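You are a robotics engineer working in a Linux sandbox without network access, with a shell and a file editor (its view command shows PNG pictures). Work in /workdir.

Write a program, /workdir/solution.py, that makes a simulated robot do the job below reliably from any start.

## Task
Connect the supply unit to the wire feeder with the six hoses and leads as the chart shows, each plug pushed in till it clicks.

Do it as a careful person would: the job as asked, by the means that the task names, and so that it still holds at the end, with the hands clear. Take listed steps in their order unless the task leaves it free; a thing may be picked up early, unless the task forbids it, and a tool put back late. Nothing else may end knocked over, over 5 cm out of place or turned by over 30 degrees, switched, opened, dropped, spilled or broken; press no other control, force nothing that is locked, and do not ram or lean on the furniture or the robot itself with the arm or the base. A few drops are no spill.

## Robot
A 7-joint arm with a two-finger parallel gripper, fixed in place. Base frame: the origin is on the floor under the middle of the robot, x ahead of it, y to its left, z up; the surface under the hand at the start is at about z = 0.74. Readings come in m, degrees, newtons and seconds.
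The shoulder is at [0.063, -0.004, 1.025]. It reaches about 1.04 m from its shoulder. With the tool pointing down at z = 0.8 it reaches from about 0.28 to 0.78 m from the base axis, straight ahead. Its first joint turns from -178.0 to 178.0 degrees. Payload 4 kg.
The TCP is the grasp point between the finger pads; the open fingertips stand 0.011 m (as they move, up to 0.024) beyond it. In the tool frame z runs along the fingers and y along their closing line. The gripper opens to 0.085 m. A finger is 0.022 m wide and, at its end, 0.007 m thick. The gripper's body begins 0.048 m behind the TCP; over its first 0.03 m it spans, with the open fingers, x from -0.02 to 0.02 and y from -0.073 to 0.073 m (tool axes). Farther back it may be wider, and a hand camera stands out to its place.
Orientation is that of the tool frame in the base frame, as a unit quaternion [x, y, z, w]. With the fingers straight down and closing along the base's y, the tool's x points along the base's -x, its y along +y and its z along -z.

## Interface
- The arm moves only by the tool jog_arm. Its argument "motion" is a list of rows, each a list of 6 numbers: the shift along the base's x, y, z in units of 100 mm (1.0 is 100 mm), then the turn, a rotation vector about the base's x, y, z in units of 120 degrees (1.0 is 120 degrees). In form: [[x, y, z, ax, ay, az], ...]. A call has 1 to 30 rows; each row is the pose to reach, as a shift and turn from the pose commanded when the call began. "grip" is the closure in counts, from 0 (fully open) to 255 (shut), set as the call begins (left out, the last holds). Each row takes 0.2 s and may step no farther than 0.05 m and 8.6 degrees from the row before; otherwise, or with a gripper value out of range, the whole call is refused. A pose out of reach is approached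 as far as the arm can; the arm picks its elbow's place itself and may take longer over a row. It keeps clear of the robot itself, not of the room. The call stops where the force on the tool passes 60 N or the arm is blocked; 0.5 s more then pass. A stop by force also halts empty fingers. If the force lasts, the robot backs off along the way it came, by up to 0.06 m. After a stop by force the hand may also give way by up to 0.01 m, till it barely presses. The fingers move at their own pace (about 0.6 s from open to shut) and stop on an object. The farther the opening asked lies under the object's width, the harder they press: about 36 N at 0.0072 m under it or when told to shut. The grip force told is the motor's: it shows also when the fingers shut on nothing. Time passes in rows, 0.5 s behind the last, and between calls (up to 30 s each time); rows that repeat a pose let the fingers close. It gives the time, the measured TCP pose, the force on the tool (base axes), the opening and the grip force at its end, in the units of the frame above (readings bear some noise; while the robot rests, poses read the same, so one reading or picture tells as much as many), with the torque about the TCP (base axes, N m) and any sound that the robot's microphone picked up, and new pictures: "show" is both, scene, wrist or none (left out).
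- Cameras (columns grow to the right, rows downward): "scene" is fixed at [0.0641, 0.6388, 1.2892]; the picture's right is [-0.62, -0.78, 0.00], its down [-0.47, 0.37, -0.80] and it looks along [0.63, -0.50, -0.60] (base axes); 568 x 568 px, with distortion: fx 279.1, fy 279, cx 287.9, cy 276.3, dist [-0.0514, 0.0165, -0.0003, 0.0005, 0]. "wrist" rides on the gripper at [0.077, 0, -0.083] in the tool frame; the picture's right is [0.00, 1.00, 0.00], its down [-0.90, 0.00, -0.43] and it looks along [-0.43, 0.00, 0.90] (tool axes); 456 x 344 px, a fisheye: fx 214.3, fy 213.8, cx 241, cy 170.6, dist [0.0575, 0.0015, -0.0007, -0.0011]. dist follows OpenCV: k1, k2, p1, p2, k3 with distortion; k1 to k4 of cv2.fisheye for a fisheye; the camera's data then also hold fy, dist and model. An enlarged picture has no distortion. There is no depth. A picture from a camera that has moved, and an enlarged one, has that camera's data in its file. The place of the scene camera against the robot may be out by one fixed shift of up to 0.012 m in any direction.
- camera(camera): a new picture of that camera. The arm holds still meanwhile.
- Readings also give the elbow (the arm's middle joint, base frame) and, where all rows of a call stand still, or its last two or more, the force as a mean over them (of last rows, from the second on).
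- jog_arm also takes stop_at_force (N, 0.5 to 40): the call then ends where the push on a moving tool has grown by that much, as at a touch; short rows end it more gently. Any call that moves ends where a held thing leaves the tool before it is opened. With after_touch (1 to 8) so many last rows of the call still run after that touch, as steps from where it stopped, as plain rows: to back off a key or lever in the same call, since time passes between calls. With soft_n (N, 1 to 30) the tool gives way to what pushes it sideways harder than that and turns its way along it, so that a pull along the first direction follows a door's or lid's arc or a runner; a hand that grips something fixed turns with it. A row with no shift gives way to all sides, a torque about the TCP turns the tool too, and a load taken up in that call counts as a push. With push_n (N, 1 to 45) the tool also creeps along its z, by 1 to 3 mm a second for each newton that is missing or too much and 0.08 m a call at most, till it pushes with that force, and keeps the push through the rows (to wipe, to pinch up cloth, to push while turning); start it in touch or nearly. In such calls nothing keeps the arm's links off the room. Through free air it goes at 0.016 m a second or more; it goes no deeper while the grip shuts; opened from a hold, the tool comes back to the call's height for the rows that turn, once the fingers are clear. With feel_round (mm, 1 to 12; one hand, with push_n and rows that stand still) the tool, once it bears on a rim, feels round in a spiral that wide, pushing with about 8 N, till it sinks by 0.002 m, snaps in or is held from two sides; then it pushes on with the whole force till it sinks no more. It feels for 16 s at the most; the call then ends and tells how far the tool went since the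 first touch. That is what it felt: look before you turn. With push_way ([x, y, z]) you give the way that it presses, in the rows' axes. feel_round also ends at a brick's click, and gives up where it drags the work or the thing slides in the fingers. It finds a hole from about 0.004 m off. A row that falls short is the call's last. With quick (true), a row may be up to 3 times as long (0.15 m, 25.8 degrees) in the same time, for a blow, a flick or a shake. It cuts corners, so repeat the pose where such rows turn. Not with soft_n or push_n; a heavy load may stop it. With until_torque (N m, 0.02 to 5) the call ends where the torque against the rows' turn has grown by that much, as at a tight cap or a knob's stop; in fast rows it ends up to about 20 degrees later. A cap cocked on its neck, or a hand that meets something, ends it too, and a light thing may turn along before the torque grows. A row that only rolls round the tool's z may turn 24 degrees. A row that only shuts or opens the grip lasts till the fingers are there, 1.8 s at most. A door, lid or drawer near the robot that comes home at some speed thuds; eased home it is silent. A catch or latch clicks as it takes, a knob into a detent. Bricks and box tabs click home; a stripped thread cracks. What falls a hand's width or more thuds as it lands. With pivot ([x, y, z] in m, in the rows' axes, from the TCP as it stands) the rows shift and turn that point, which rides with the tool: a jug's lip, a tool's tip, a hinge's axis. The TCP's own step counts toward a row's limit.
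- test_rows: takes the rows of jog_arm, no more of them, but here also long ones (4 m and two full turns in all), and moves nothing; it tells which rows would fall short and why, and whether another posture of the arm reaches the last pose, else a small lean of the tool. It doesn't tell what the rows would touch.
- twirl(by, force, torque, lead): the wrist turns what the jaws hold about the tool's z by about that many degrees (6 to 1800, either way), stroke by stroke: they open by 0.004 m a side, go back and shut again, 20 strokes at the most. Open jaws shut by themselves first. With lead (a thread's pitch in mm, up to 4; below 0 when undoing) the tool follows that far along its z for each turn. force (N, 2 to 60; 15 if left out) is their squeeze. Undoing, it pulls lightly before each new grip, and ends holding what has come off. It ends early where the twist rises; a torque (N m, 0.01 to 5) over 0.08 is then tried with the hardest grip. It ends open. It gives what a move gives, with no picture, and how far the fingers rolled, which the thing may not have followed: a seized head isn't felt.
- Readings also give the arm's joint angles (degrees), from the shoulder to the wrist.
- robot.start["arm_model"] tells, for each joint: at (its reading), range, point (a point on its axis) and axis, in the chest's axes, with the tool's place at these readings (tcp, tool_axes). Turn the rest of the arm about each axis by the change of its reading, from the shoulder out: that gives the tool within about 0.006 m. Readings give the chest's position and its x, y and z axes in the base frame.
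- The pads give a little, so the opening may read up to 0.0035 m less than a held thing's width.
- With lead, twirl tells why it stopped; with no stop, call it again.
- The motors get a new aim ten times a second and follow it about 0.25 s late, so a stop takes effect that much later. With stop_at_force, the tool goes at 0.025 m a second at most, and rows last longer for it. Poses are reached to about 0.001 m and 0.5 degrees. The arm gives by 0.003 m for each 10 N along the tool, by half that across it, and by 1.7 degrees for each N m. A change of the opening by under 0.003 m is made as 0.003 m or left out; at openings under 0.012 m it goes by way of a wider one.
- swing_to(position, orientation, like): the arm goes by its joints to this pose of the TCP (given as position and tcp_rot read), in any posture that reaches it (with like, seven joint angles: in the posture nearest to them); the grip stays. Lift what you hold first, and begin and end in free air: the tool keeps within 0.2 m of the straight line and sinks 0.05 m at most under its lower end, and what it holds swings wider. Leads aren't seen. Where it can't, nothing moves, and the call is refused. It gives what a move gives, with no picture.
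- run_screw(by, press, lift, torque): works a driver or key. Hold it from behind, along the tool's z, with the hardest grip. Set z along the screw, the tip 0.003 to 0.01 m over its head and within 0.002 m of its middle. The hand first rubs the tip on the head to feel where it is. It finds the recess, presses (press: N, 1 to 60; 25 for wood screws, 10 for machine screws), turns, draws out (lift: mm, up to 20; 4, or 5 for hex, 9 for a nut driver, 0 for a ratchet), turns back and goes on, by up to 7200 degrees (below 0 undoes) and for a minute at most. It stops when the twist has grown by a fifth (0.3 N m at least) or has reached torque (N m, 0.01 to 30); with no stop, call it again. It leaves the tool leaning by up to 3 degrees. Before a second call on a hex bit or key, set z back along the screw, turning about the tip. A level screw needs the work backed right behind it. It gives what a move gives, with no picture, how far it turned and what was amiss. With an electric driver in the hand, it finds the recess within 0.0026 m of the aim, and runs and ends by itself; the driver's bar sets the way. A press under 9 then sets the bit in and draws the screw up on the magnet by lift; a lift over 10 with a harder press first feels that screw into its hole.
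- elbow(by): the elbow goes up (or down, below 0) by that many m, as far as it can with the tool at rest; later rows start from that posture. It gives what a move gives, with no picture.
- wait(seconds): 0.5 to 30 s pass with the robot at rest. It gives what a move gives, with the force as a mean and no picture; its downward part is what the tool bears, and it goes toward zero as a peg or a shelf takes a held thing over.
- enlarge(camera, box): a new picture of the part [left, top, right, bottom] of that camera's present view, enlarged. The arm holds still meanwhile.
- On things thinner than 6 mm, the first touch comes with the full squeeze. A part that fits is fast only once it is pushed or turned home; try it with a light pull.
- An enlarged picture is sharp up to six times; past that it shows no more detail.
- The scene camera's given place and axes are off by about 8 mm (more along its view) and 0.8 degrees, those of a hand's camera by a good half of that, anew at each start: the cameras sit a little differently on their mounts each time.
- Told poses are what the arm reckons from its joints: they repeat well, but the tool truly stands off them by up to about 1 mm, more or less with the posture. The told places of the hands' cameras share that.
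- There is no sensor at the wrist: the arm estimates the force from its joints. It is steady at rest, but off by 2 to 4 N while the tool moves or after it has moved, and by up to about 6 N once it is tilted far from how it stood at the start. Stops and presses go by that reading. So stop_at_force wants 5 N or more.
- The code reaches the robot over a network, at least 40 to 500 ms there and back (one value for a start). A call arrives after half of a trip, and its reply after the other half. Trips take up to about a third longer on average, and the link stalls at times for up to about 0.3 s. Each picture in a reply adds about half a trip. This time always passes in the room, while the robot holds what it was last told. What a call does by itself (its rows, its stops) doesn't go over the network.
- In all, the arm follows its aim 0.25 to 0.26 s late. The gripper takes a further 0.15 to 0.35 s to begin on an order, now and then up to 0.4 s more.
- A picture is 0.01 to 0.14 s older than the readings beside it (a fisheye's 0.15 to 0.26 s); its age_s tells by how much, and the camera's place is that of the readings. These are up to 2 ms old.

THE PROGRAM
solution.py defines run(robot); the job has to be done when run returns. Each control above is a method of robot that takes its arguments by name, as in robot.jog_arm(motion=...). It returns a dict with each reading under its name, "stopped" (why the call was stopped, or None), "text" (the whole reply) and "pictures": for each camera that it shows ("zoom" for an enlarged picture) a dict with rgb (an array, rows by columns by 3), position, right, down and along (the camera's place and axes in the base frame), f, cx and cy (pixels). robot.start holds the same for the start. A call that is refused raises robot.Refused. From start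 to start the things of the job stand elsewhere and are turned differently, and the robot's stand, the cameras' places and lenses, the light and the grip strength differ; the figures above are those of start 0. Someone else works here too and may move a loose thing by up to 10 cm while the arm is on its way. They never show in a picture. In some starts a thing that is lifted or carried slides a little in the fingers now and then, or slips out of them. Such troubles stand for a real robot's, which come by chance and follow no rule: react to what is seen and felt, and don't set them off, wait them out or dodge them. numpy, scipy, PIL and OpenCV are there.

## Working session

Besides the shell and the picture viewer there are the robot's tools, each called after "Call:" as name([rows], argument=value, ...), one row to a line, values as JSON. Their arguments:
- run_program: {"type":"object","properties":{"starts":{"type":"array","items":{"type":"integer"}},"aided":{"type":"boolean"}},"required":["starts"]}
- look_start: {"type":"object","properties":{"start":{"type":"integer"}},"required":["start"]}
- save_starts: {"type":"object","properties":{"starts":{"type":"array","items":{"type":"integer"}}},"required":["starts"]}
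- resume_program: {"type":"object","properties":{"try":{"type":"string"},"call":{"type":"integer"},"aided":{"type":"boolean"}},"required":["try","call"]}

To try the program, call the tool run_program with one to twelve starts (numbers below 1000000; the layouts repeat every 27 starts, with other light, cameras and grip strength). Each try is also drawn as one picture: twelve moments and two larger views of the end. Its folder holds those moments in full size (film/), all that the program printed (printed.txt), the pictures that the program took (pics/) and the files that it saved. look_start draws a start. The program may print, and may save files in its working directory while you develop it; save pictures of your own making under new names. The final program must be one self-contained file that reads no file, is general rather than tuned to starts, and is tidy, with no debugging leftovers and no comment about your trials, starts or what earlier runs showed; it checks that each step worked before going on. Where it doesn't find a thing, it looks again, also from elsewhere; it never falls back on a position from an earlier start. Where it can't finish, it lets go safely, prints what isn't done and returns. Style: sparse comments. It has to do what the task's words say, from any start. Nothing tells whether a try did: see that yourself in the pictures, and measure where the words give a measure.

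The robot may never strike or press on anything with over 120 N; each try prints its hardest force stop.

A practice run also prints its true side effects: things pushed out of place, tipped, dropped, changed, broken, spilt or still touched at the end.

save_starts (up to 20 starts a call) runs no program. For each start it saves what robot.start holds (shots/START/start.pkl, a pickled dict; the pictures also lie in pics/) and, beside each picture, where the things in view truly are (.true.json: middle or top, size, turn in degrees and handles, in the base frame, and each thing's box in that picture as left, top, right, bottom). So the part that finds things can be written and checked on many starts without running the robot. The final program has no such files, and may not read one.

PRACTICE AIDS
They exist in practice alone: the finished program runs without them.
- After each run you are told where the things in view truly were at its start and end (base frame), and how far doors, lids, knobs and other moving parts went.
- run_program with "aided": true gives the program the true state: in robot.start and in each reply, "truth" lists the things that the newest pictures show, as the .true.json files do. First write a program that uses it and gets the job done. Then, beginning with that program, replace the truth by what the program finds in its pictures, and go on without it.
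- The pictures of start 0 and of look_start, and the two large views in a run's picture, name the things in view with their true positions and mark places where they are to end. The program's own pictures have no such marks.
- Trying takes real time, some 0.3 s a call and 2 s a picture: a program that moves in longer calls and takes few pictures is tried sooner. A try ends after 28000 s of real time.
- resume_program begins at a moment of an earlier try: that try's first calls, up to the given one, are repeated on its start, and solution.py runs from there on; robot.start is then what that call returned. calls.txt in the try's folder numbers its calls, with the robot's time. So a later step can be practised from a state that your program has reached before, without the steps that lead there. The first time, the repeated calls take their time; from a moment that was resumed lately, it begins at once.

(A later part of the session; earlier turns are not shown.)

```bash
cd /workdir && sed -n 560,1100p solution.py
```

```text
# ---------------------------------------------------------------- finding plugs

BODY_LENGTH, BOOT_LENGTH = 0.034, 0.014
SIZES = {"black": (0.011, 0.00595, 0.016), "grey": (0.009, 0.0047, 0.011), "yellow": (0.009, 0.00215, 0.014)}
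HUES = {"red": (-2, 0.8), "blue": (127, 0.66), "green": (214, 0.7), "yellow": (280, 1.1), "brass": (292, 0.36)}


@dataclass
class Plug:
    colour: str
    middle: np.ndarray  # of the body
    axis: np.ndarray  # toward the pin
    score: float = 0.0

    size = property(lambda self: SIZES.get(self.colour, (0.009, 0.00355, 0.014)))
    radius = property(lambda self: self.size[0])
    heading = property(lambda self: heading_of(self.axis))
    tip = property(lambda self: self.along(BODY_LENGTH / 2 + self.size[2]))

    def along(self, distance):
        return self.middle + distance * self.axis

    def in_tool(self, position, rot):
        return Plug(self.colour, rot.inv().apply(self.middle - position), rot.inv().apply(self.axis), self.score)

    def in_room(self, position, rot):
        return Plug(self.colour, position + rot.apply(self.middle), rot.apply(self.axis), self.score)

    def distance(self, points):
        """From the stretch between boot and pin, seen from above."""
        along = np.clip((points - self.middle) @ self.axis, -0.025, 0.024)
        return np.linalg.norm((points - self.middle - along[..., None] * self.axis)[..., :2], axis=-1)

    def covers(self, points):
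        """Whether a finger coming down on each point would land on the plug."""
        radius, pin, length = self.size
        half, offset = BODY_LENGTH / 2, points - self.middle
        across = np.interp(offset @ level(self.heading),
                           [-half - BOOT_LENGTH, -half - 0.002, -half, half + 0.001, half + 0.002, half + length],
                           [0.004, 0.006, radius + 0.001, radius + 0.001, pin - 0.001, pin - 0.001], left=0, right=0)
        return abs(offset @ level(self.heading + 90)) < across


def materials(rgb):
    """How much each pixel of a balanced picture looks like each material, from 0 to 1."""
    r, g, b = np.log(rgb + 0.03).transpose(2, 0, 1)
    hue, depth, light = np.degrees(np.arctan2(b - g, r - g)), np.hypot(r - g, b - g), rgb.mean(2)
    maps = {name: ramp(depth, 0.25 * usual, 0.7 * usual) * ramp(abs(wrap(hue - middle)), 35, 18)
            for name, (middle, usual) in HUES.items()}
    plain = ramp(depth, 0.35, 0.2)
    maps["black"] = plain * ramp(light, 0.54, 0.38)
    maps["grey"] = plain * ramp(b - r, 0.018, 0.048) * ramp(light, 0.3, 0.45) * ramp(light, 0.98, 0.86)
    maps["greyish"] = plain * ramp(b - r, 0.008, 0.03) * ramp(light, 0.3, 0.38) * ramp(light, 0.92, 0.8)
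    maps["deep black"] = plain * ramp(light, 0.4, 0.32)
    maps["table"] = ramp(depth, 0.25, 0.15) * ramp(light, 0.36, 0.46) * (1 - maps["grey"])
    return {name: value.astype(np.float32) for name, value in maps.items()}


def flattened(rgb, reach):
    """Divides a picture by the colour of the bench top round each pixel."""
    light = rgb.mean(2)
    bare = ramp(np.ptp(rgb, axis=2) / (light + 0.03), 0.09, 0.04) * ramp(light, 0.45, 0.6)
    bare = np.float32(bare * ramp(light / (ndimage.grey_closing(light, size=int(reach)) + 0.01), 0.85, 0.95))
    weight, total = (cv2.GaussianBlur(image, (0, 0), reach / 2) for image in (bare, rgb * bare[..., None]))
    return rgb * (weight[..., None] + 0.01) / (total + 0.01)


class Plan:
    """A view from above of part of the bench, put together from pictures."""

    def __init__(self, bench, pictures, lefts, outs, cell=0.002):
        self.cell = cell
        self.points = grid(bench.point(0, 0, 0.009), -bench.ahead, -bench.left,
                           np.arange(*outs, cell), np.arange(-lefts[1], -lefts[0], cell))
        self.down, self.right = -bench.ahead, -bench.left
        self.rgb = np.zeros(self.points.shape, np.float32)
        best = np.zeros(self.points.shape[:2])
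        for picture in pictures:
            rays = self.points - picture.position
            sharpness = picture.focal[0] * abs(rays[..., 2]) / (rays ** 2).sum(-1)
            better = picture.sees(self.points) & ~bench.hides(self.points, picture.position) & (sharpness > best)
            blur = max(0.4 * cell * sharpness[better].mean(), 0.5) if better.any() else 0.5
            self.rgb[better] = picture.sample(self.points, cv2.GaussianBlur(picture.tones, (0, 0), blur))[better]
            best[better] = sharpness[better]
        self.seen = best > 0
        self.maps = {name: value * self.seen for name, value in materials(flattened(self.rgb, 0.04 / cell)).items()}
        self.maps["unseen"] = np.float32(~self.seen)

    def at(self, image, points):
        offset = (np.asarray(points) - self.points[0, 0]) / self.cell
        pixels = np.stack([offset @ self.right, offset @ self.down], -1)
        values = lookup(np.asarray(image, np.float32), pixels.reshape(-1, pixels.shape[-2], 2))
        return values.reshape(pixels.shape[:-1] + image.shape[2:])

    def likeness(self, plug, crossing, middles, axes):
        """How well a plug would fit at each of these places and directions."""
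        radius, pin, length = plug.size
        sides = np.cross(UP, axes)

        def mean(image, along, across):
            along, across = (x.ravel()[:, None] for x in np.meshgrid(along, across))
            return self.at(image, middles[:, None] + along * axes[:, None] + across * sides[:, None]).mean(1)

        half = BODY_LENGTH / 2
        inside = np.linspace(-1, 1, 9) * (half - 0.003), np.linspace(-1, 1, 5) * (radius - 0.003)
        body = mean(self.maps[plug.colour], *inside) / (1 - 0.5 * np.minimum(mean(crossing, *inside), 0.5))
        same = self.maps[plug.colour] + self.maps["unseen"]
        beside = [mean(same, np.linspace(-1, 1, 5) * half, [way * (radius + 0.004)]) for way in (-1, 1)]
        boot = mean(self.maps["black"], -half - np.array([0.004, 0.007, 0.01]), [-0.002, 0, 0.002])
        brass = mean(self.maps["brass"], half + np.linspace(0.004, length - 0.002, 4), np.linspace(-0.7, 0.7, 4) * pin)
        past = mean(self.maps[plug.colour], [half + 0.004], np.array([-1, 1]) * (radius - 0.001))
        stray = (mean(self.maps["brass"], half + np.array([0.005, length]), np.array([-1, 1]) * (pin + 0.005))
                 + mean(self.maps["brass"], [half + length + 0.005], [-0.003, 0.003]) / 2)
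        clear = (1 - 0.8 * np.minimum(*beside)) * (1 - 0.2 * np.maximum(*beside)) * (1 - 0.4 * past) / (1 + stray)
        return body ** 2 * (0.25 + 0.75 * boot) * np.interp(brass, [0, 0.4, 1], [0.2, 0.85, 1]) * clear

    def plugs(self, colour, least=0.25):
        """Plugs of this colour, the clearest first."""
        model = Plug(colour, np.zeros(3), level(0))
        crossing = self.others(colour) * (1 - self.maps[colour])
        thick = cv2.GaussianBlur(self.maps[colour], (0, 0), 0.005 / self.cell)
        compact = thick - 0.7 * cv2.GaussianBlur(self.maps[colour], (0, 0), 0.016 / self.cell)
        peaks = (thick > 0.45) & (compact >= cv2.dilate(compact, np.ones((5, 5))))
        order = np.argsort(-compact[peaks])[:40]
        found = []
        for middle in self.points[peaks][order]:
            heading = 0.0
            for turns, along, across in ((np.arange(0, 360, 15), np.arange(-4, 5) * 0.003, [-0.003, 0, 0.003]),
                                         (np.arange(-4, 5) * 3, np.arange(-2, 3) * 0.001, np.arange(-2, 3) * 0.001)):
                turns, along, across = (x.ravel() for x in np.meshgrid(turns + heading, along, across))
                axes = Rotation.from_euler("z", turns, degrees=True).apply(level(0))
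                middles = middle + along[:, None] * axes + across[:, None] * np.cross(UP, axes)
                scores = self.likeness(model, crossing, middles, axes)
                middle, heading = middles[scores.argmax()], turns[scores.argmax()]
            found.append(Plug(colour, middle, level(heading), float(scores.max())))
        found.sort(key=lambda plug: -plug.score)
        kept = []
        for plug in found:
            if plug.score > least and all(np.linalg.norm(plug.middle - other.middle) > 0.018 for other in kept):
                kept.append(plug)
        return kept

    def plug_near(self, plug, within, least):
        return next((found for found in self.plugs(plug.colour, least)
                     if np.linalg.norm((found.middle - plug.middle)[:2]) < within), None)

    def widened(self, image, by):
        return cv2.dilate(np.float32(image), np.ones((3, 3)), iterations=round(by / self.cell))

    def others(self, colour):
        return np.max([self.maps[name.replace("black", "deep black")] for name in COLOURS if name != colour], axis=0)

    def lead(self, colour):
        """Where the lead of this colour shows; the thin grey one is told from the fringes of the others."""
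        if colour != "grey":
            return self.maps[colour] * (1 - self.maps["table"])
        return self.maps["greyish"] * (1 - self.widened(self.others(colour) > 0.6, 2 * self.cell))

    def clutter(self, but):
        """What lies on the bench, leaving out the lead of one colour."""
        return (1 - self.maps["table"]) * (1 - self.widened(self.lead(but) > 0.5, 2 * self.cell))

    def stretches(self, colour, plugs):
        """Points along the lead of this colour, each with the lead's direction there."""
        image = self.lead(colour) * (1 - self.widened(self.maps["unseen"], 0.004))
        for plug in plugs:
            image = image * (plug.distance(self.points) > plug.radius + 0.002)
        points = self.points[image > 0.5]
        points = points[::len(points) // 3000 + 1]
        if not len(points):
            return []
        image = cv2.GaussianBlur(image, (0, 0), 0.0015 / self.cell)
        axes = [level(heading) for heading in range(0, 180, 6)]
        scores = []
        for axis in axes:
            lines = [self.at(image, points[:, None] + np.linspace(-0.014, 0.014, 9)[:, None] * axis
                             + across * np.cross(UP, axis)).mean(1) for across in (-0.008, 0, 0.008)]
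            scores.append(lines[1] - np.maximum(lines[0], lines[2]))
        scores, found = np.array(scores), []
        for k in np.argsort(-scores.max(0)):
            if scores[:, k].max() > 0.4 and all(np.linalg.norm(points[k] - other) > 0.009 for other, _ in found):
                found.append((points[k], axes[scores[:, k].argmax()]))
        return found

    def front_edge(self, bench):
        """How far out from the panels the bench ends."""
        light = self.rgb.mean(2)
        step = abs(light[4:] - light[:-4]) * (self.seen[4:] & self.seen[:-4])
        outs = bench.place(self.points[2:-2, 0])[:, 1]
        strength = np.percentile(step, 55, axis=1) * (outs > 0.3)
        return outs[strength.argmax()]


# ---------------------------------------------------------------- measuring a plug

def frame_of(axis):
    side = unit(np.cross(UP, axis))
    return np.array([axis, side, np.cross(axis, side)])


def shape_of(plug):
    """The pin, the body and the boot, each as its material and its radii along the axis."""
    radius, pin, length = plug.size
    half = BODY_LENGTH / 2
    return [("brass", [(half, pin), (half + length - 0.001, pin), (half + length, pin - 0.001)]),
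            (plug.colour, [(-half, radius - 0.002), (0.002 - half, radius), (half - 0.001, radius),
                           (half, radius - 0.001)]),
            ("black", [(-half - BOOT_LENGTH, 0.004), (-half, 0.006)])]


def outline(plug, picture, seated=False):
    """Points of the plug's visible outline in its own frame, their outward normals in the picture, and their part."""
    frame = frame_of(plug.axis)
    turn = np.arange(48) * np.pi / 24
    parts = []
    for _, radii in shape_of(plug):
        points = np.concatenate([np.c_[np.full(48, s), r * np.cos(turn), r * np.sin(turn)] for s, r in radii])
        pixels = np.float32(picture.project(plug.middle + points @ frame))
        order = cv2.convexHull(pixels, returnPoints=False)[:, 0]
        parts.append((points[order], pixels[order], abs((picture.position - plug.middle) @ plug.axis
                                                        - points[:, 0].mean())))
    found = []
    for number, (points, pixels, distance) in enumerate(parts):
        points, pixels = np.r_[points, points[:1]], np.r_[pixels, pixels[:1]]
        run = np.r_[0, np.cumsum(np.linalg.norm(np.diff(points, axis=0), axis=1))]
        for at in np.arange(0.0004, run[-1], 0.0008 if number == 0 else 0.0013):
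            k = np.searchsorted(run, at) - 1
            share = (at - run[k]) / (run[k + 1] - run[k])
            point, pixel = (x[k] + share * (x[k + 1] - x[k]) for x in (points, pixels))
            step = unit(pixels[k + 1] - pixels[k] + 1e-9)
            covered = any(other < distance and cv2.pointPolygonTest(hull, pixel.tolist(), True) > -1
                          for _, hull, other in parts)
            joint = abs(abs(point[0]) - BODY_LENGTH / 2) < 1e-5 and number != 1
            if not covered and not joint and point[0] > 1e-5 - BODY_LENGTH / 2 - BOOT_LENGTH:
                found.append(np.r_[point, step[1], -step[0], number])
    found = np.array(found).reshape(-1, 6)
    found = found[picture.sees(plug.middle + found[:, :3] @ frame, margin=0.0005)]
    found = found[found[:, 0] < BODY_LENGTH / 2 - 0.003] if seated else found
    return found[:, :3], found[:, 3:5], found[:, 5].astype(int)


def measure(plug, pictures, doubt, frame=None, seated=False):
    """Moves a plug till its outline lies on edges in the pictures; doubt is how far it may be off along, across
    and up (m) and in yaw and pitch (rad)."""
    frame = frame_of(plug.axis) if frame is None else frame
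    doubt = np.array(doubt)
    random = np.random.default_rng(0)

    def poses(x):
        return plug.middle + x[..., :3] @ frame, unit(frame[0] + np.tan(x[..., 3:]) @ frame[1:])

    def agreement(x, picture, layers, edge, gap):
        points, normals, parts = edge
        middles, axes = poses(x)
        sides = unit(np.cross(UP, axes))
        pixels = picture.project(middles[:, None] + points @ np.stack([axes, sides, np.cross(axes, sides)], 1))
        step = [lookup(layer, pixels - gap * normals) - lookup(layer, pixels + gap * normals) for layer in layers]
        contrast = np.linalg.norm(step[0], axis=-1)
        kind = np.take_along_axis(step[1], np.broadcast_to(parts[:, None], pixels.shape[:2] + (1,)), 2)[..., 0]
        return (contrast / (contrast + 0.4) + 0.6 * np.clip(kind, -0.3, 1)).sum(1)

    mean, spread = np.zeros(5), np.diag(doubt ** 2)
    for width, rounds, count in ((0.0016, 3, 1200), (0.0008, 4, 400), (0.0004, 5, 300)):
        now = Plug(plug.colour, *poses(mean))
        views = []
        for picture in pictures:
            gap = max(width * picture.focal[0] / np.linalg.norm(now.middle - picture.position), 1.0)
            tones = cv2.GaussianBlur(picture.tones, (0, 0), 1.0)
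            maps = materials(tones)
            layers = [cv2.GaussianBlur(layer, (0, 0), 0.6 * gap) for layer in
                      (np.log(tones + 0.05), np.dstack([maps[name] for name, _ in shape_of(plug)]))]
            edge = outline(now, picture, seated)
            if len(edge[0]) > 10:
                views.append((picture, layers, edge, gap))
        if not views:
            return Plug(plug.colour, plug.middle, plug.axis, 0.0)
        total = sum(len(view[2][0]) for view in views)
        spread = spread + np.diag(np.minimum([width / 2] * 3 + [width * 25] * 2, doubt) ** 2)
        for _ in range(rounds):
            x = np.r_[[mean], random.multivariate_normal(mean, spread, count)]
            scores = sum(agreement(x, *view) for view in views) / total
            best = x[np.argsort(0.006 * ((x / doubt) ** 2).sum(1) - scores)[:25]]
            mean, spread = best.mean(0), 1.5 * np.cov(best.T) + 0.1 * spread
    return Plug(plug.colour, *poses(mean), float(scores.max()))


# ---------------------------------------------------------------- choosing a grasp

FIRM_DEPTH, SHALLOW_DEPTH, FULL_DEPTH = 0.0018, 0.0028, 0.0055
ROLLS = (0, -6, 6, -12, 12, -17, 17, -21, 21, -25, 25, -29, 29, -34, 34)
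CABLE_ROLLS = (0, -6, 6, -12, 12, -20, 20)
CABLE_HOLDS = ((0.0, 0, 0.02), (0.6, 0, 0.014), (0.7, -25, 0.025), (0.7, 25, 0.025))  # cost, skew, opening
CABLE_WIDTH = 0.0075


def opening_for(width):
    return max(width + (0.007 if width > 0.015 else 0.005), 0.0125)


@cache
def finger_prints(opening):
    """Rows of points under each fingertip, in the tool's axes."""
    points = grid(np.zeros(3), level(90), level(0), opening / 2 + np.linspace(-0.001, 0.008, 5),
                  np.linspace(-0.012, 0.012, 9))
    return np.array([points, points * [1, -1, 1]])


@cache
def hand_points(opening):
    """Points on the outside of the hand, the wrist and its cameras, in the tool frame."""
    half = opening / 2
    behind = np.array([0, 8, 12, 25, 38, 44, 51, 65, 80, 94, 110, 125]) / 1000
    wide = np.interp(behind, [0, 0.008, 0.012, 0.038, 0.044, 0.051, 0.094],
                     [half + 0.007, half + 0.008, half + 0.013, half + 0.019, half + 0.031, half + 0.034, 0.068])
    thick = np.interp(behind, [0.038, 0.044], [0.0115, 0.0195])
    slices = [(0, x, y, finger_reach(opening) - z) for x, y, z in zip(thick, wide, behind)]
    slices += [(0.08, 0.025, 0.022, z) for z in (-0.068, -0.09, -0.115)] + [(0.068, 0.018, 0.048, -0.14)]
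    rim = [(a, b) for a, b in product(np.linspace(-1, 1, 9), repeat=2) if max(abs(a), abs(b)) == 1]
    points = [[middle + a * x, b * y, z] for middle, x, y, z in slices for a, b in rim]
    points += [0.045 * level(a) + z * UP for a in range(0, 360, 15) for z in (-0.09, -0.115, -0.145)]
    return np.array(points)


@dataclass
class Grasp:
    point: np.ndarray
    rot: Rotation
    width: float  # of what is to lie between the fingers
    opening: float
    depth: float  # of the fingertips past the point
    seats: bool
    cost: float

    down = property(lambda self: self.rot.apply(UP))
    position = property(lambda self: self.point + (self.depth - finger_reach(self.opening)) * self.down)
    firm = property(lambda self: self.seats and self.depth > FIRM_DEPTH)

    def raised(self, by):
        return replace(self, depth=self.depth - by)

    def likeness(self, other):
        """From 0 to 1; half a turn of the hand sets the fingers down on the same spots."""
        turn = (other.rot.inv() * self.rot).magnitude()
        return ramp(np.linalg.norm(other.point - self.point) + 0.04 * min(turn, np.pi + 0.2 - turn), 0.03, 0)


class Scene:
    """What the hand has to keep clear of, and the grasps that have failed in it."""

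    def __init__(self, bench, filled, failed):
        self.bench, self.failed = bench, failed
        self.blocks = [[[u - UNIT_LENGTH / 2, -UNIT_DEPTH, -1], [u + UNIT_LENGTH / 2, 0, UNIT_HEIGHT]]
                       for u in (bench.place(panel.middle)[0] for panel in bench.units)]
        for socket in filled:
            u = bench.place(socket)[0]
            self.blocks.append([[u - 0.01, 0, SOCKET_HEIGHT - 0.01], [u + 0.01, 0.06, SOCKET_HEIGHT + 0.01]])
        self.blocks = np.array(self.blocks)

    def room(self, position, rot, opening):
        """The least distance between the hand and a unit or a seated plug."""
        points = self.bench.place(position + rot.apply(hand_points(opening)))[:, None]
        points = points[points[:, 0, 1] < 0.09]
        return np.maximum(self.blocks[:, 0] - points, points - self.blocks[:, 1]).max(2).min(initial=0.03)

    def seating(self, held, socket, room=0.003):
        """The tool's rotation for pushing a held plug home, or None where the hand can't get there."""
        tilt = np.degrees(np.arctan2(held.axis[2], -held.axis[0]))
        panel, best, least = socket.panel, None, np.inf
        for roll in sorted(range(-24, 25, 3), key=abs):
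            rot = attitude(panel.heading, tilt, roll)
            rot = Rotation.from_rotvec(np.cross(rot.apply(held.axis), panel.ahead)) * rot
            home = socket.point - rot.apply(held.along(BODY_LENGTH / 2))
            margin = min(reach_margin(home + 0.014 * panel.ahead, rot), 0.035)
            cost = abs(roll) - 1000 * margin
            if cost < least and margin > 0.004 and self.room(home, rot, 2 * held.radius) > room:
                best, least = rot, cost
        return best

    def plug_grasp(self, plug, plan, others, socket=None, like=None):
        """The best way to take a plug by its body or else its pin, or None; a firm one will do for the socket."""
        clutter = (1 - plan.maps["table"]) * (plug.distance(plan.points) > plug.radius + 1.5 * plan.cell)
        pitch = np.degrees(np.arcsin(plug.axis[2]))
        holds = []
        for along, tilt in product((-0.004, -0.009, -0.014, 0.001, 0.008, 0.015), (5, 10, 16, 24, 0, -8)):
            axis = np.array([-np.cos(np.radians(tilt)), 0, np.sin(np.radians(tilt))])
            held = Plug(plug.colour, (finger_reach(0.02) - 0.005) * UP - along * axis, axis)
            seats = socket is not None and tilt < 20 and self.seating(held, socket) is not None
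            holds.append((0.04 * abs(tilt - 5 * seats) + 70 * abs(along + 0.004), along, tilt, 2 * plug.radius, seats))
        holds += [(1.8 + 150 * out, BODY_LENGTH / 2 + 0.0135 + out, 0, 2 * plug.size[1], False) for out in (0, 0.003)]
        options = []
        for (cost, along, tilt, width, seats), turn, roll in product(holds, (0, 180), ROLLS):
            if abs(wrap(plug.heading + turn - self.bench.heading)) < 150 and (like is None or width == like.width):
                angles = np.array([plug.heading + turn, tilt + (-pitch if turn else pitch), roll])
                cost += 0.03 * abs(roll) + turn / 600
                cost += 0 if like is None else 0.05 * abs(wrap(angles - angles_of(like.rot))).sum()
                options.append((cost, plug.along(along), angles, width, opening_for(width), seats and not turn))
        return self.best(options, plan, clutter, others, 3.0 * (socket is not None), -0.002)

    def cable_grasp(self, stretches, end, plan, plugs, colour):
        """The best way to take a lead by its cable, near to one end, or None."""
        options = []
        for point, axis in stretches:
            distance = np.linalg.norm((point - end)[:2])
            point = np.r_[point[:2], self.bench.table + np.interp(distance, [0.04, 0.08], [0.007, 0.004])]
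            for way, (extra, skew, opening), tilt, roll in product((1, -1), CABLE_HOLDS, (0, 10), CABLE_ROLLS):
                heading = heading_of(way * axis) + skew
                if abs(wrap(heading - self.bench.heading)) < 130:
                    cost = 10 * distance + extra + 0.03 * tilt + 0.04 * abs(roll)
                    options.append((cost, point, [heading, tilt, roll], CABLE_WIDTH, opening, False))
        return self.best(options, plan, 1.5 * plan.clutter(colour), plugs, 0.0, 0.0005)

    def best(self, options, plan, clutter, plugs, weakness, least_depth):
        """Lowers the fingers as far past each point as the bench and the leads on it allow."""
        layers = np.dstack([clutter, sum((plug.covers(plan.points) for plug in plugs), np.zeros_like(clutter))])
        best = None
        options.sort(key=lambda option: option[0] + weakness * (not option[-1]))
        for cost, point, angles, width, opening, seats in options:
            if best and best.cost <= cost + weakness * (not seats):
                break
            rot = attitude(*angles)
            axes = rot.as_matrix()
            under = plan.at(layers, point + finger_prints(opening) @ axes.T).mean(2)
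            crowded, blocked = under[..., 0].max(), under[..., 1].mean(1).max()
            lowest = point[2] - self.bench.table - abs(axes[2, :2]) @ [0.011, opening / 2 + 0.007]
            clearance, deepest = (0.0048, SHALLOW_DEPTH) if crowded > 0.18 else (0.0006, FULL_DEPTH)
            depth = min((lowest - clearance) / -axes[2, 2], deepest)
            if depth < least_depth or blocked > 0.04:
                continue
            grasp = Grasp(point, rot, width, opening, depth, seats, cost + 400 * (FULL_DEPTH - depth) + crowded)
            grasp.cost += weakness * (not grasp.firm) + 1.5 * flip_risk(grasp.position, rot)
            grasp.cost += 1.5 * sum(map(grasp.likeness, self.failed))
            if ((best is None or grasp.cost < best.cost) and reach_margin(grasp.position, rot) > 0.006
                    and reach_margin(grasp.position - 0.04 * grasp.down, rot) > 0.002
                    and self.room(grasp.position, rot, opening) > 0.003):
                best = grasp
        return best


# ---------------------------------------------------------------- the survey

def sightings(arm):
    """Pictures in which to look for the units; the arm itself may hide one of them."""
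    yield Picture(arm.robot.start["pictures"]["scene"])
    yield arm.picture()
    for heading in (-50, 30, 0, -90, 70):
        arm.forward = heading
        arm.turn_wrist_over()
        yield arm.picture("scene")
        yield arm.picture()


def look_at_row(arm, box):
    """The row of sockets on a box and the picture that shows it, or None."""
    guess = Unit(np.r_[box[:2], TABLE_ABOUT + SOCKET_HEIGHT] - UNIT_DEPTH / 2 * level(arm.forward), arm.forward)
    for aside, out, height in ((0, 0.25, 0.23), (0, 0.32, 0.24), (0.08, 0.28, 0.27), (-0.08, 0.28, 0.27)):
        place = guess.middle + aside * guess.left - out * guess.ahead + (height - SOCKET_HEIGHT) * UP
        arm.visit(camera_at(place, attitude(guess.heading, 33)))
        picture = arm.picture()
        row = find_socket_row(picture, guess)
        if row:
            return row, picture
    return None


def find_units(arm):
    for boxes in filter(None, map(painted_boxes, sightings(arm))):
        arm.forward = heading_of(boxes[0] - boxes[1]) - 90
        arm.turn_wrist_over()
        found = [look_at_row(arm, box) for box in boxes]
        if all(found):
            units, pictures = map(list, zip(*found))
            if np.linalg.norm(units[0].middle - units[1].middle) > 6 * PITCH:
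                return units, pictures
    raise Trouble("the supply unit and the wire feeder were not found")


def survey(arm):
    """Finds the sockets and calibrates the wrist camera on them."""
    units, pictures = find_units(arm)
    units, arm.mount, error, count = calibrate(pictures, units, arm.mount)
    views = [(-0.26, 0.17, 0.21, 35, 12), (-0.17, 0.13, 0.21, 0, -6), (-0.02, 0.16, 0.22, -45, 8),
             (0.02, 0.16, 0.22, 45, 8), (0.17, 0.13, 0.21, 0, -6), (0.27, 0.17, 0.21, -35, 14),
             (0.1, 0.22, 0.17, 0, 25), (-0.1, 0.22, 0.17, 0, 25), (0.0, 0.2, 0.24, 0, 10)]
    for number, view in enumerate(views):
        arm.visit(Bench(units).view(*view), settle=2)
        pictures.append(arm.picture())
        units, arm.mount, error, count = calibrate(pictures, units, arm.mount)
        if number >= 5 and error < 0.4 and count >= 15:
            break
    if error > 0.7 or count < 10:
        raise Trouble("the wrist camera could not be calibrated on the sockets")
    bench = Bench(units)
    arm.forward = bench.heading
    return bench, read_wiring(arm, bench)


def read_wiring(arm, bench):
    readings = []
    for aside, out, height, tilt in ((0, 0.13, 0.45, 42), (0.03, 0.16, 0.42, 46), (-0.03, 0.1, 0.47, 38)):
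        labels = []
        for panel in bench.units:
            arm.visit(viewpoint(panel.middle + aside * panel.left, 0.3 + aside, panel.heading, 36, 14))
            labels.append(socket_labels(arm.close_up([panel.socket(0) + 0.03 * panel.left,
                                                      panel.socket(5) - 0.03 * panel.left]), panel))
        arm.visit(bench.view(aside, out, height, 0, tilt))
        chart = arm.close_up([bench.point(a, -0.24, b) for a in (-0.21, 0.21) for b in (0.13, 0.33)])
        wiring, sure = read_chart(chart, labels)
        if wiring and (sure > 0.15 or wiring in readings):
            return wiring
        readings.append(wiring)
    raise Trouble("the chart could not be read")


# ---------------------------------------------------------------- the job

SIDES = ("supply unit", "wire feeder")
LEAD_LENGTH = 0.58
LONGEST_SPAN = 0.47  # from the bend in front of a seated plug to the lead's other plug
SURE_SCORE = 0.45
MOST_TRIES, MOST_MOVES = 16, 8


@dataclass(eq=False)
class Socket:
    side: int
    index: int
    colour: str
    panel: Unit
    filled: bool = False
    tries: int = 0
    misses: int = 0
    moves: int = 0

    point = property(lambda self: self.panel.socket(self.index))
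    outward = property(lambda self: 1 - 2 * self.side)
    home = property(lambda self: Plug(self.colour, self.point - BODY_LENGTH / 2 * self.panel.ahead, self.panel.ahead))

    def __str__(self):
        return f"the {self.colour} plug in socket {self.index + 1} of the {SIDES[self.side]}"
```

```bash
cd /workdir && sed -n 1100,1630p solution.py
```

```text
class Job:
    """Sockets are filled from the middle outward, so that no lead has to be wound round another."""

    def __init__(self, arm, bench, wiring):
        self.arm, self.bench = arm, bench
        self.sockets = [Socket(side, indices[side], colour, bench.units[side])
                        for colour, indices in wiring.items() for side in (0, 1)]
        self.sockets.sort(key=self.offset)
        self.plan = self.edge = self.taken = None
        self.plugs, self.tried = {}, []
        self.hopeless = []  # places where a close look showed no plug, or no room for the fingers

    scene = property(lambda self: Scene(self.bench, [s.point for s in self.sockets if s.filled], self.tried))

    def offset(self, socket):
        return abs(self.bench.place(socket.point)[0])

    def partner(self, socket):
        return next(s for s in self.sockets if s.colour == socket.colour and s is not socket)

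    def open_sockets(self):
        return [s for s in self.sockets if not s.filled and s.tries < MOST_TRIES]

    def plugs_but(self, socket):
        return [plug for other, plug in self.plugs.items() if other is not socket]

    def place_of(self, socket):
        """How far to the left, and how far out from the panels, its loose plug lies."""
        return self.bench.place(self.plugs[socket].middle)[:2]

    def on_bench(self, socket):
        return socket in self.plugs and self.place_of(socket)[1] < self.edge - 0.012

    def by_panel(self, socket):
        return socket in self.plugs and self.place_of(socket)[1] < 0.06 and abs(self.place_of(socket)[0]) < 0.32

    # looking

    def go(self, position, rot):
        """Takes the empty hand to a pose by way of free air."""
        arm, safe = self.arm, self.bench.table + 0.18
        stops = [(np.r_[arm.aim[:2], safe], arm.aim_rot)] if arm.aim[2] < safe - 0.02 else []
        if position[2] < safe - 0.02:
            stops.append((np.r_[position[:2], safe], rot))
        arm.visit(*stops, (position, rot))

    def open_wide(self):
        if self.arm.opening < 0.08:
            self.arm.grip(FULL_OPENING)

    def look_over(self, left, out, distance):
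        arm, bench = self.arm, self.bench
        self.go(*viewpoint(bench.point(left, out), distance, bench.heading, -6, 6))
        self.open_wide()
        return arm.close_up([bench.point(left + a * distance, out + b * distance)
                             for a in (-0.59, 0.59) for b in (-0.5, 0.5)])

    def overview(self):
        """Finds the loose plugs, and looks closer on a side where one is missing or unclear."""
        here = self.bench.place(self.arm.position)[0]
        pictures = [self.look_over(left, 0.23, 0.46) for left in sorted((0.26, -0.26), key=lambda u: abs(u - here))]
        spare = self.sort_out(pictures)
        unclear = {s.outward for s in self.sockets
                   if not s.filled and (s not in self.plugs or self.plugs[s].score < SURE_SCORE)}
        if unclear:
            pictures += [self.look_over(way * left, out, 0.31)
                         for way in unclear for left, out in ((0.13, 0.13), (0.37, 0.13), (0.24, 0.33))]
            spare = self.sort_out(pictures)
        suspects = [s for s in self.sockets if s.filled and s.colour in spare]
        if suspects:
            self.inspect(suspects)
            self.sort_out(pictures)

    def sort_out(self, pictures):
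        """Gives each empty socket its plug; returns the colours of which more plugs lie loose than should."""
        bench = self.bench
        self.plan = Plan(bench, pictures, (-0.6, 0.6), (-0.06, 0.48))
        self.edge = self.edge or self.plan.front_edge(bench)
        self.plugs, spare = {}, []
        for colour in COLOURS:
            sockets = sorted((s for s in self.sockets if s.colour == colour), key=lambda s: s.side)
            empty = [s for s in sockets if not s.filled]
            seated = [p.position + (s.home.middle - p.position) * (p.position[2] - bench.table - 0.009)
                      / (p.position[2] - s.point[2]) for s in sockets if s.filled for p in pictures]
            plugs = [plug for plug in self.plan.plugs(colour, 0.3)
                     if all(np.linalg.norm(plug.middle - point) > 0.025
                            for point in seated + (self.hopeless if plug.score < SURE_SCORE else []))
                     and (plug.score > SURE_SCORE or bench.place(plug.middle)[1] < self.edge)]
            if any(plug.score > SURE_SCORE + 0.1 for plug in plugs[len(empty):]):
                spare.append(colour)
            plugs = sorted(plugs[:len(empty)], key=lambda plug: -bench.place(plug.middle)[0])
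            if len(plugs) < len(empty) and plugs and bench.place(plugs[0].middle)[0] < 0:
                empty.reverse()
            self.plugs.update(zip(empty, map(self.resting, plugs)))
        return spare

    def resting(self, plug):
        plug.middle[2] = max(plug.middle[2], self.bench.table + plug.radius - 0.0003)
        return plug

    def look_down(self, point, heading):
        bench = self.bench
        heading = bench.heading + np.clip(wrap(heading - bench.heading), -120, 120)
        distance = 0.21 if bench.place(point)[1] > 0.13 else 0.25
        self.go(*viewpoint(point, distance, heading, 0, 6))
        picture = self.arm.close_up(ring_round(point, 0.06))
        u, v, _ = bench.place(point)
        return picture, Plan(bench, [picture], (u - 0.07, u + 0.07), (v - 0.07, v + 0.07), 0.001)

    def look_in_hand(self, held, doubt, also=()):
        arm = self.arm
        plug = held.in_room(arm.position, arm.rot)
        picture = arm.close_up([plug.along(-0.045), plug.along(0.045), *also])
        side = arm.rot.apply([0, 1, 0])
        frame = np.array([plug.axis, side, np.cross(plug.axis, side)])
        found = measure(plug, [picture], doubt, frame)
        if found.score < 0.75:
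            wider = measure(plug, [picture], [0.01, 0.0007, 0.005, 0.02, 0.25], frame)
            found = wider if wider.score > found.score + 0.03 else found
        found = found.in_tool(arm.position, arm.rot)
        return found, picture

    # taking hold and letting go

    def hover(self, grasp):
        if not self.arm.travel([(grasp.position - back * grasp.down, grasp.rot) for back in (0.1, 0.038)],
                               grip=grip_counts(grasp.opening), settle=2):
            self.tried.append(grasp)
            raise Trouble("the hand did not get over the place to grasp")
        self.arm.resync()

    def close_on(self, grasp, what):
        """Lowers and shuts the fingers, higher up where they catch another cable too; returns the grasp as made."""
        arm, widest = self.arm, grasp.width + 0.00055
        arm.move(grasp.position - 0.03 * grasp.down, grasp.rot, settle=0)
        if not arm.move(grasp.position, step=0.004, stop_at_force=10):
            grasp = grasp.raised((grasp.position - arm.position) @ grasp.down + 0.0005)
            if grasp.depth < -0.002:
                raise Trouble(f"the fingers met something beside the {what}")
            arm.move(grasp.position)
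        arm.grip(0)
        while arm.opening > widest - 0.0003 * (grasp.depth <= SHALLOW_DEPTH) and grasp.depth > 0.0005:
            grasp = grasp.raised(min(0.0018, grasp.depth))
            arm.grip(grasp.opening)
            arm.move(grasp.position)
            arm.grip(0)
        if arm.opening > widest:
            raise Trouble(f"the fingers caught more than the {what}")
        self.taken = grasp
        return grasp

    def take_plug(self, socket, to_seat):
        """Grasps the plug for a socket; returns it in the tool frame, and the grasp."""
        arm, plug, others = self.arm, self.plugs[socket], self.plugs_but(socket)
        gone = Trouble(f"the {plug.colour} plug is not where it was seen")
        self.hopeless.append(plug.middle)
        top, plan = self.look_down(plug.middle, plug.heading)
        plug = plan.plug_near(plug, 0.025, 0.2)
        if plug is None:
            raise gone
        plug = self.resting(measure(self.resting(plug), [top], [0.003, 0.002, 0.005, 0.08, 0.1]))
        others = [plan.plug_near(other, 0.006, 0.4) or other for other in others if other.distance(plug.middle) < 0.07]
        grasp = self.scene.plug_grasp(plug, plan, others, socket if to_seat else None)
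        if grasp is None:
            raise Trouble(f"there is no room for the fingers beside the {plug.colour} plug")
        self.hover(grasp)
        close = arm.close_up(ring_round(plug.middle, 0.035))
        plug = measure(plug, [top, close], [0.0015, 0.0015, 0.004, 0.04, 0.1])
        if measure(plug, [close], [0.0005, 0.0005, 0.0005, 0.01, 0.01]).score < 0.35:
            raise gone
        self.hopeless.pop()
        grasp = self.scene.plug_grasp(self.resting(plug), plan, others, socket if to_seat else None, grasp) or grasp
        self.tried.append(grasp)
        grasp = self.close_on(grasp, f"{plug.colour} plug")
        if not self.holds(grasp.width):
            raise Trouble(f"the {plug.colour} plug was missed")
        held = plug.in_tool(arm.position, arm.rot)
        held.middle[1], held.axis = 0.0, unit(held.axis * [1, 0, 1])
        return held, grasp

    def take_cable(self, colour, planned, end):
        plugs = list(self.plugs.values())
        _, plan = self.look_down(planned.point, angles_of(planned.rot)[0])
        stretches = [s for s in plan.stretches(colour, plugs) if np.linalg.norm(s[0] - planned.point) < 0.04]
        grasp = self.scene.cable_grasp(stretches, end, plan, plugs, colour)
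        self.tried.append(grasp or planned)
        if grasp is None:
            raise Trouble(f"there is no room for the fingers beside the {colour} lead")
        self.hover(grasp)
        grasp = self.close_on(grasp, f"{colour} lead")
        if self.arm.opening < 0.002:
            raise Trouble(f"the {colour} lead was missed")
        return grasp

    def holds(self, width):
        return abs(self.arm.opening - width) < 0.003

    def straight_out(self, position, out=0.09):
        return position - max(out - self.bench.place(position)[1], 0) * self.bench.ahead

    def carry(self, height, stops, colour, force):
        """Lifts what was just grasped, draws it clear of the units' corners and takes it through the stops."""
        clear = self.arm.aim - 0.02 * self.taken.down
        raised = np.r_[clear[:2], height]
        lift = [(position, self.arm.aim_rot) for position in (clear, raised, self.straight_out(raised))]
        arrived = self.arm.travel(lift + stops, step=0.02, stop_at_force=force)
        if self.arm.opening < 0.0015:
            raise Trouble(f"the {colour} lead slipped out of the fingers")
        if not arrived:
            raise Trouble(f"the {colour} lead could not be carried all the way")

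    def let_go(self):
        arm = self.arm
        if np.linalg.norm(arm.position - arm.aim) > 0.0015:
            arm.move(arm.position, settle=0)
        if arm.reply["grip_force"] > 5:
            arm.grip(arm.opening + 0.009)
        self.taken = None
        arm.shift(-0.06 * arm.rot.apply(UP), step=0.02, settle=0)

    def put_back(self):
        """Lays what the fingers still hold where it was taken from, and lets go."""
        arm, grasp = self.arm, self.taken
        if grasp and arm.opening > 0.0015:
            above = np.r_[grasp.position[:2] - 0.02 * grasp.down[:2], max(arm.aim[2], grasp.position[2] + 0.02)]
            before = self.straight_out(above, min(self.bench.place(arm.aim)[1], 0.09))
            arm.travel([(before, grasp.rot), (above, grasp.rot)], step=0.02, stop_at_force=15)
            arm.move(grasp.position - 0.002 * grasp.down, step=0.004, stop_at_force=8)
        self.let_go()

    # moving a plug to a free place

    def free_place(self, socket, grasp, plug, tow):
        """A pose of the hand that leaves the plug easy to take. The stiff lead is swung, not pushed; towed,
        it draws its other plug away from the units."""
        bench, plan, partner = self.bench, self.plan, self.partner(socket)
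        anchor = partner.point - 0.1 * partner.panel.ahead
        if not partner.filled:
            anchor = self.plugs[partner].middle if partner in self.plugs else bench.point(-0.2 * socket.outward, 0.3)
        spots = grid(bench.point(0, 0), bench.left, -bench.ahead,
                     np.arange(-0.5, 0.5, 0.012), np.arange(0.06, self.edge - 0.04, 0.012)).reshape(-1, 3)
        extra = np.repeat([0, -25, 25], len(spots))
        spots = np.tile(spots, (3, 1)) * [1, 1, 0] + plug.middle * UP
        swing = wrap(heading_of((spots - anchor).T) - heading_of(plug.middle - anchor))
        spins = Rotation.from_rotvec(np.outer(np.clip(1.5 * swing, -50, 50) + extra, UP), degrees=True)
        axes, points = spins.apply(unit(plug.axis * [1, 1, 0])), spots + spins.apply(grasp.point - plug.middle)

        clutter = cv2.GaussianBlur(plan.clutter(socket.colour), (0, 0), 0.008 / plan.cell)
        cost = 12 * plan.at(clutter, spots[:, None] + np.c_[[-0.02, 0, 0.015]] * axes[:, None]).max(1)
        cost += 4 * plan.at(clutter, points[:, None])[:, 0] + 0.015 * abs(extra)
        for other in self.plugs_but(socket):
            cost += 3 * ramp(other.distance(spots), 0.055, 0.025)
            cost += 1.5 * ramp(other.distance(spots - np.c_[[0.05, 0.08, 0.11]][:, None] * axes).min(0), 0.03, 0.015)
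        u, v, _ = bench.place(spots).T
        least_out = min(bench.place(plug.middle)[1] + 0.17, 0.3) if tow else 0.1
        cost += 80 * np.maximum(least_out - v, 0) + 80 * np.maximum(v - self.edge + 0.07, 0)
        inside = self.offset(socket) - socket.outward * u
        cost += 3 * ramp(inside, -0.025, 0.025) * ramp(v, 0.24, 0.19) + 2 * np.maximum(inside, 0)
        way = np.linalg.norm(spots - plug.middle, axis=1)
        cost += 5 * way + 4 * ramp(way, 0.04, 0.015) + 60 * np.maximum(0.03 - reach_margin(spots, DOWN), 0)
        span, before = (np.linalg.norm((x - anchor)[..., :2], axis=-1) for x in (spots, plug.middle))
        before = max(before, LEAD_LENGTH) + 0.08 if tow else before
        cost += 25 * np.maximum(before - 0.02 - span, 0)
        cost += 200 * np.maximum(span - max(before, LONGEST_SPAN), 0) if partner.filled else 6 * abs(span - before)

        upright = replace(grasp, rot=attitude(*angles_of(grasp.rot)[:2]))
        positions, rots = points + spins.apply(upright.position - upright.point), spins * upright.rot
        cost += 2 * flip_risk(positions, rots) + 100 * (reach_margin(positions, rots) < 0.01)
        scene = self.scene
        for k in np.argsort(cost)[:1500]:
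            position, rot = positions[k], rots[k]
            if (reach_margin(position, rot) > 0.01 and abs(wrap(angles_of(rot)[0] - bench.heading)) < 150
                    and scene.room(position, rot, grasp.opening) > 0.008):
                return position, rot
        raise Trouble(f"there is no free place for the {socket.colour} plug")

    def lay_down(self, socket, grasp, plug, tow=False):
        arm = self.arm
        position, rot = self.free_place(socket, grasp, plug, tow)
        position[2] -= max(grasp.point[2] - self.bench.table - 0.011, 0)
        height = grasp.position[2] + 0.035
        self.carry(height, [(np.r_[position[:2], height], rot)], socket.colour, 10)
        arm.move(position + 0.002 * UP, step=0.004, stop_at_force=8)
        self.let_go()

    def hidden_end(self, socket, stretches):
        """A guess at a plug that is out of sight, from where its cable is last seen."""
        partner = self.partner(socket)
        start = self.plugs[partner].middle if partner in self.plugs else partner.point
        point, axis = max(stretches, key=lambda s: np.linalg.norm(s[0] - start)
                          + (self.bench.place(s[0])[1] > self.edge - 0.025))
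        axis = axis if axis @ (point - start) > 0 else -axis
        return Plug(socket.colour, point + 0.08 * axis, axis)

    def holds_for(self, socket):
        """The grasps by which a socket's plug could be moved, each as (cost, socket, plug, cable grasp or None)."""
        bench, partner = self.bench, self.partner(socket)
        plugs, ways = list(self.plugs.values()), []
        stretches = [s for s in self.plan.stretches(socket.colour, plugs) if bench.place(s[0])[1] < self.edge - 0.005
                     and not (partner.filled and np.linalg.norm(s[0] - partner.point) < 0.17)]
        plug = self.plugs.get(socket) or (stretches and self.hidden_end(socket, stretches))
        if not plug:
            return []
        by_body = self.grasp_for(socket, to_seat=False)
        if by_body:
            ways.append((by_body.cost, socket, plug, None))
        stretches = [s for s in stretches
                     if bench.place(s[0])[1] < self.edge - 0.02 and np.linalg.norm(s[0] - plug.middle) < 0.3]
        by_cable = self.scene.cable_grasp(stretches, plug.middle, self.plan, plugs, socket.colour)
        if by_cable:
            ways.append((by_cable.cost + 2.5, socket, plug, by_cable))
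        return ways

    def free(self, socket):
        """Moves a socket's plug to a free place, or else the plug next to it, or the other end of its lead."""
        socket.moves += 1
        ways = [(way[0] + socket.misses, *way[1:], False) for way in self.holds_for(socket)]
        if socket in self.plugs:
            plug, partner = self.plugs[socket], self.partner(socket)
            for other, beside in self.plugs.items():
                if other is not socket and min(plug.distance(beside.along(s)) for s in (-0.07, -0.035, 0.01)) < 0.035:
                    ways += [(way[0] + 4 + other.moves, *way[1:], False) for way in self.holds_for(other)]
            if partner in self.plugs and self.by_panel(socket):
                ways += [(way[0] + 6 + partner.moves, *way[1:], True) for way in self.holds_for(partner)]
        if not ways:
            socket.tries += 3
            raise Trouble(f"the {socket.colour} lead can't be reached")
        _, chosen, plug, by_cable, tow = min(ways, key=lambda way: way[0])
        chosen.moves += chosen is not socket
        if by_cable:
            grasp = self.take_cable(chosen.colour, by_cable, plug.middle)
        else:
            held, grasp = self.take_plug(chosen, to_seat=False)
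            plug = held.in_room(self.arm.position, self.arm.rot)
        self.lay_down(chosen, grasp, plug, tow)

    # seating a plug

    def before(self, held, socket, hole, gap):
        """The pose that has the pin this far in front of the hole."""
        rot = self.scene.seating(held, socket, room=-0.001)
        if rot is None:
            raise Trouble(f"the {held.colour} plug sits badly in the fingers")
        return hole - gap * socket.panel.ahead - rot.apply(held.tip), rot

    def push(self, held, socket, hole):
        """Pushes in small steps; tells whether the plug clicked."""
        arm, ahead = self.arm, socket.panel.ahead
        clicks, rest = arm.clicks, arm.force
        for step in [0.004, 0.004] + [0.0025] * 13:
            arm.shift(step * ahead, step=0.0015, settle=0)
            depth = (held.in_room(arm.position, arm.rot).tip - hole) @ ahead
            force = (rest - arm.force) @ ahead
            if arm.clicks > clicks:
                return True
            if force > 32 or (force > 11 and depth < 0.003) or not self.holds(2 * held.radius):
                break
        return False

    def connect(self, socket):
        arm, ahead = self.arm, socket.panel.ahead
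        held, grasp = self.take_plug(socket, to_seat=True)
        if not grasp.firm:
            return self.lay_down(socket, grasp, held.in_room(arm.position, arm.rot))
        stops = [self.before(held, socket, socket.point + up * UP, gap) for up, gap in ((0.03, 0.08), (0.005, 0.065))]
        self.carry(stops[0][0][2], stops, socket.colour, 14)
        if not arm.wrist_back:
            raise Trouble("the wrist has flipped over")
        try:
            held, _ = self.look_in_hand(held, [0.004, 0.0007, 0.003, 0.02, 0.1])
            for aside, up in ((0, -0.6), (0, -0.6), (0, -2), (0, 0.8), (1.4, -0.6), (-1.4, -0.6)):
                arrived = arm.move(*self.before(held, socket, socket.point, 0.02), step=0.02, settle=2)
                if not self.holds(grasp.width):
                    raise Trouble(f"the {socket.colour} plug slipped out of the fingers")
                if not arrived:
                    raise Trouble(f"the {socket.colour} plug could not be brought to its socket")
                arm.resync()
                held, picture = self.look_in_hand(held, [0.0015, 0.0005, 0.001, 0.01, 0.04], [socket.point + 0.02 * UP])
                hole = find_hole(picture, socket.point, socket.panel, held.size[1] + 0.0006)
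                hole = (socket.point if hole is None else hole) + (aside * socket.panel.left + up * UP) / 1000
                arm.move(*self.before(held, socket, hole, 0.004), step=0.005, settle=2)
                if self.push(held, socket, hole):
                    socket.filled = True
                    self.tried.pop()
                    return self.let_go()
                arm.move(*self.before(held, socket, hole, 0.012), step=0.005)
            raise Trouble(f"{socket} did not click")
        except Trouble:
            arm.shift(-0.05 * ahead + 0.025 * UP, step=0.02, stop_at_force=15)
            raise

    def press_home(self, socket, plug):
        """Takes a plug that sits loose in its socket and pushes it in again."""
        arm, axis = self.arm, -level(0) * np.cos(0.1) + UP * np.sin(0.1)
        rot = self.scene.seating(Plug(plug.colour, 0.018 * UP + 0.004 * axis, axis), socket)
        if rot is None:
            raise Trouble(f"{socket} can't be reached")
        grasp = Grasp(plug.along(-0.004), rot, 2 * plug.radius, opening_for(2 * plug.radius), FULL_DEPTH, True, 0.0)
        self.hover(grasp)
        self.close_on(grasp, f"{plug.colour} plug")
        self.taken = None
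        self.push(plug.in_tool(arm.position, arm.rot), socket, socket.point)
        self.let_go()

    def inspect(self, sockets):
        """Looks whether these plugs are still home. A loose one is pushed in, a missing one is to be done again."""
        waiting = sorted(sockets, key=lambda s: self.bench.place(s.point)[0])
        presses = dict.fromkeys(waiting, 0)
        while waiting:
            group = [s for s in waiting if np.linalg.norm(s.point - waiting[0].point) < 0.1]
            homes = [s.home for s in group]
            self.go(*viewpoint(np.mean([home.middle for home in homes], 0), 0.24, self.bench.heading, 8, 6))
            self.open_wide()
            picture = self.arm.close_up([ring_round(home.along(-0.01), 0.04) for home in homes])
            for socket, home in zip(group, homes):
                plug = measure(home, [picture], [0.006, 0.001, 0.0015, 0.04, 0.07], seated=True)
                out = (home.middle - plug.middle) @ home.axis
                socket.filled = plug.score > 0.5 and out < 0.0015
                if socket.filled or plug.score <= 0.5 or presses[socket] == 2:
                    waiting.remove(socket)
                else:
                    presses[socket] += 1
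                    self.attempt(self.press_home, socket, plug)

    # deciding what comes next

    def in_the_way(self, socket):
        """A socket whose loose plug would be hard to get once this socket is filled, or None."""
        partner = self.partner(socket)
        if not partner.filled and partner.moves < MOST_MOVES and (self.by_panel(partner) or not self.on_bench(partner)):
            return partner
        for other in self.plugs:
            u, v = self.place_of(other)
            beyond = socket.outward * u - self.offset(socket)
            if other is not socket and other.moves < MOST_MOVES and socket.outward * u > -0.03 and (
                    (v < 0.16 and beyond < 0.045) or (v < 0.06 and beyond < 0.15 and not self.grasp_for(other))):
                return other
        return None

    def grasp_for(self, socket, to_seat=True):
        plug = self.plugs.get(socket)
        if not self.on_bench(socket) or any(np.linalg.norm(plug.middle - place) < 0.01 for place in self.hopeless):
            return None
        grasp = self.scene.plug_grasp(plug, self.plan, self.plugs_but(socket), socket if to_seat else None)
        return grasp if grasp and (grasp.firm or not to_seat) else None

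    def hangs(self, socket):
        if socket in self.plugs:
            return not self.on_bench(socket)
        return any(0 < self.edge - self.bench.place(point)[1] < 0.025
                   for point, _ in self.plan.stretches(socket.colour, list(self.plugs.values())))

    def next_step(self):
        """The socket to work for, what to do, and to which socket's plug.

        First come plugs that hang over the edge or lie against a unit, then the innermost empty socket of either unit.
        """
        movable = [s for s in self.open_sockets() if s.moves < MOST_MOVES]
        urgent = [s for s in movable if self.hangs(s)] or sorted(
            (s for s in movable if self.by_panel(s) and not self.grasp_for(s)),
            key=lambda s: (s.misses, self.place_of(s)[1]))
        if urgent:
            return urgent[0], self.free, urgent[0]
        choices = []
        for side in (0, 1):
            for socket in [s for s in self.open_sockets() if s.side == side][:1]:
                other, grasp = self.in_the_way(socket), self.grasp_for(socket)
                cost = 25 * self.offset(socket) + 1.5 * socket.misses
                if other:
                    choices.append((cost + 2 + other.misses, socket, self.free, other))
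                elif grasp and socket.misses % 3 < 2:
                    choices.append((cost + grasp.cost, socket, self.connect, socket))
                else:
                    choices.append((cost + 3, socket, self.free, socket))
        return min(choices, key=lambda choice: choice[0])[1:]

    def attempt(self, action, *arguments):
        try:
            action(*arguments)
            return True
        except (Trouble, self.arm.robot.Refused) as trouble:
            print(f"Trying again: {trouble}.")
            self.put_back()
            return False

    def step(self):
        socket, action, target = self.next_step()
        socket.tries += 1
        if self.attempt(action, target):
            target.misses, self.hopeless = 0, []
        else:
            target.misses += 1
            if action == self.connect:
                self.inspect([target])

    def work(self):
        for _ in range(3):
            while self.open_sockets():
                self.overview()
                if self.open_sockets():
                    self.step()
            self.inspect([s for s in self.sockets if s.filled])
            if all(s.filled for s in self.sockets):
                break
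            for socket in self.sockets:
                socket.tries, socket.moves, self.hopeless = MOST_TRIES // 2, 0, []
        self.go(*viewpoint(self.bench.point(0, 0.2), 0.4, self.bench.heading))


def run(robot):
    arm = Arm(robot)
    try:
        job = Job(arm, *survey(arm))
    except (Trouble, robot.Refused) as trouble:
        print(f"Not done: no lead is connected, because {trouble}.")
        return
    try:
        job.work()
    except robot.Refused as refusal:
        print(f"Stopped: {refusal}.")
        job.put_back()
    for socket in job.sockets:
        if not socket.filled:
            print(f"Not done: {socket}.")
    if all(socket.filled for socket in job.sockets):
        print("All twelve plugs are home.")
```

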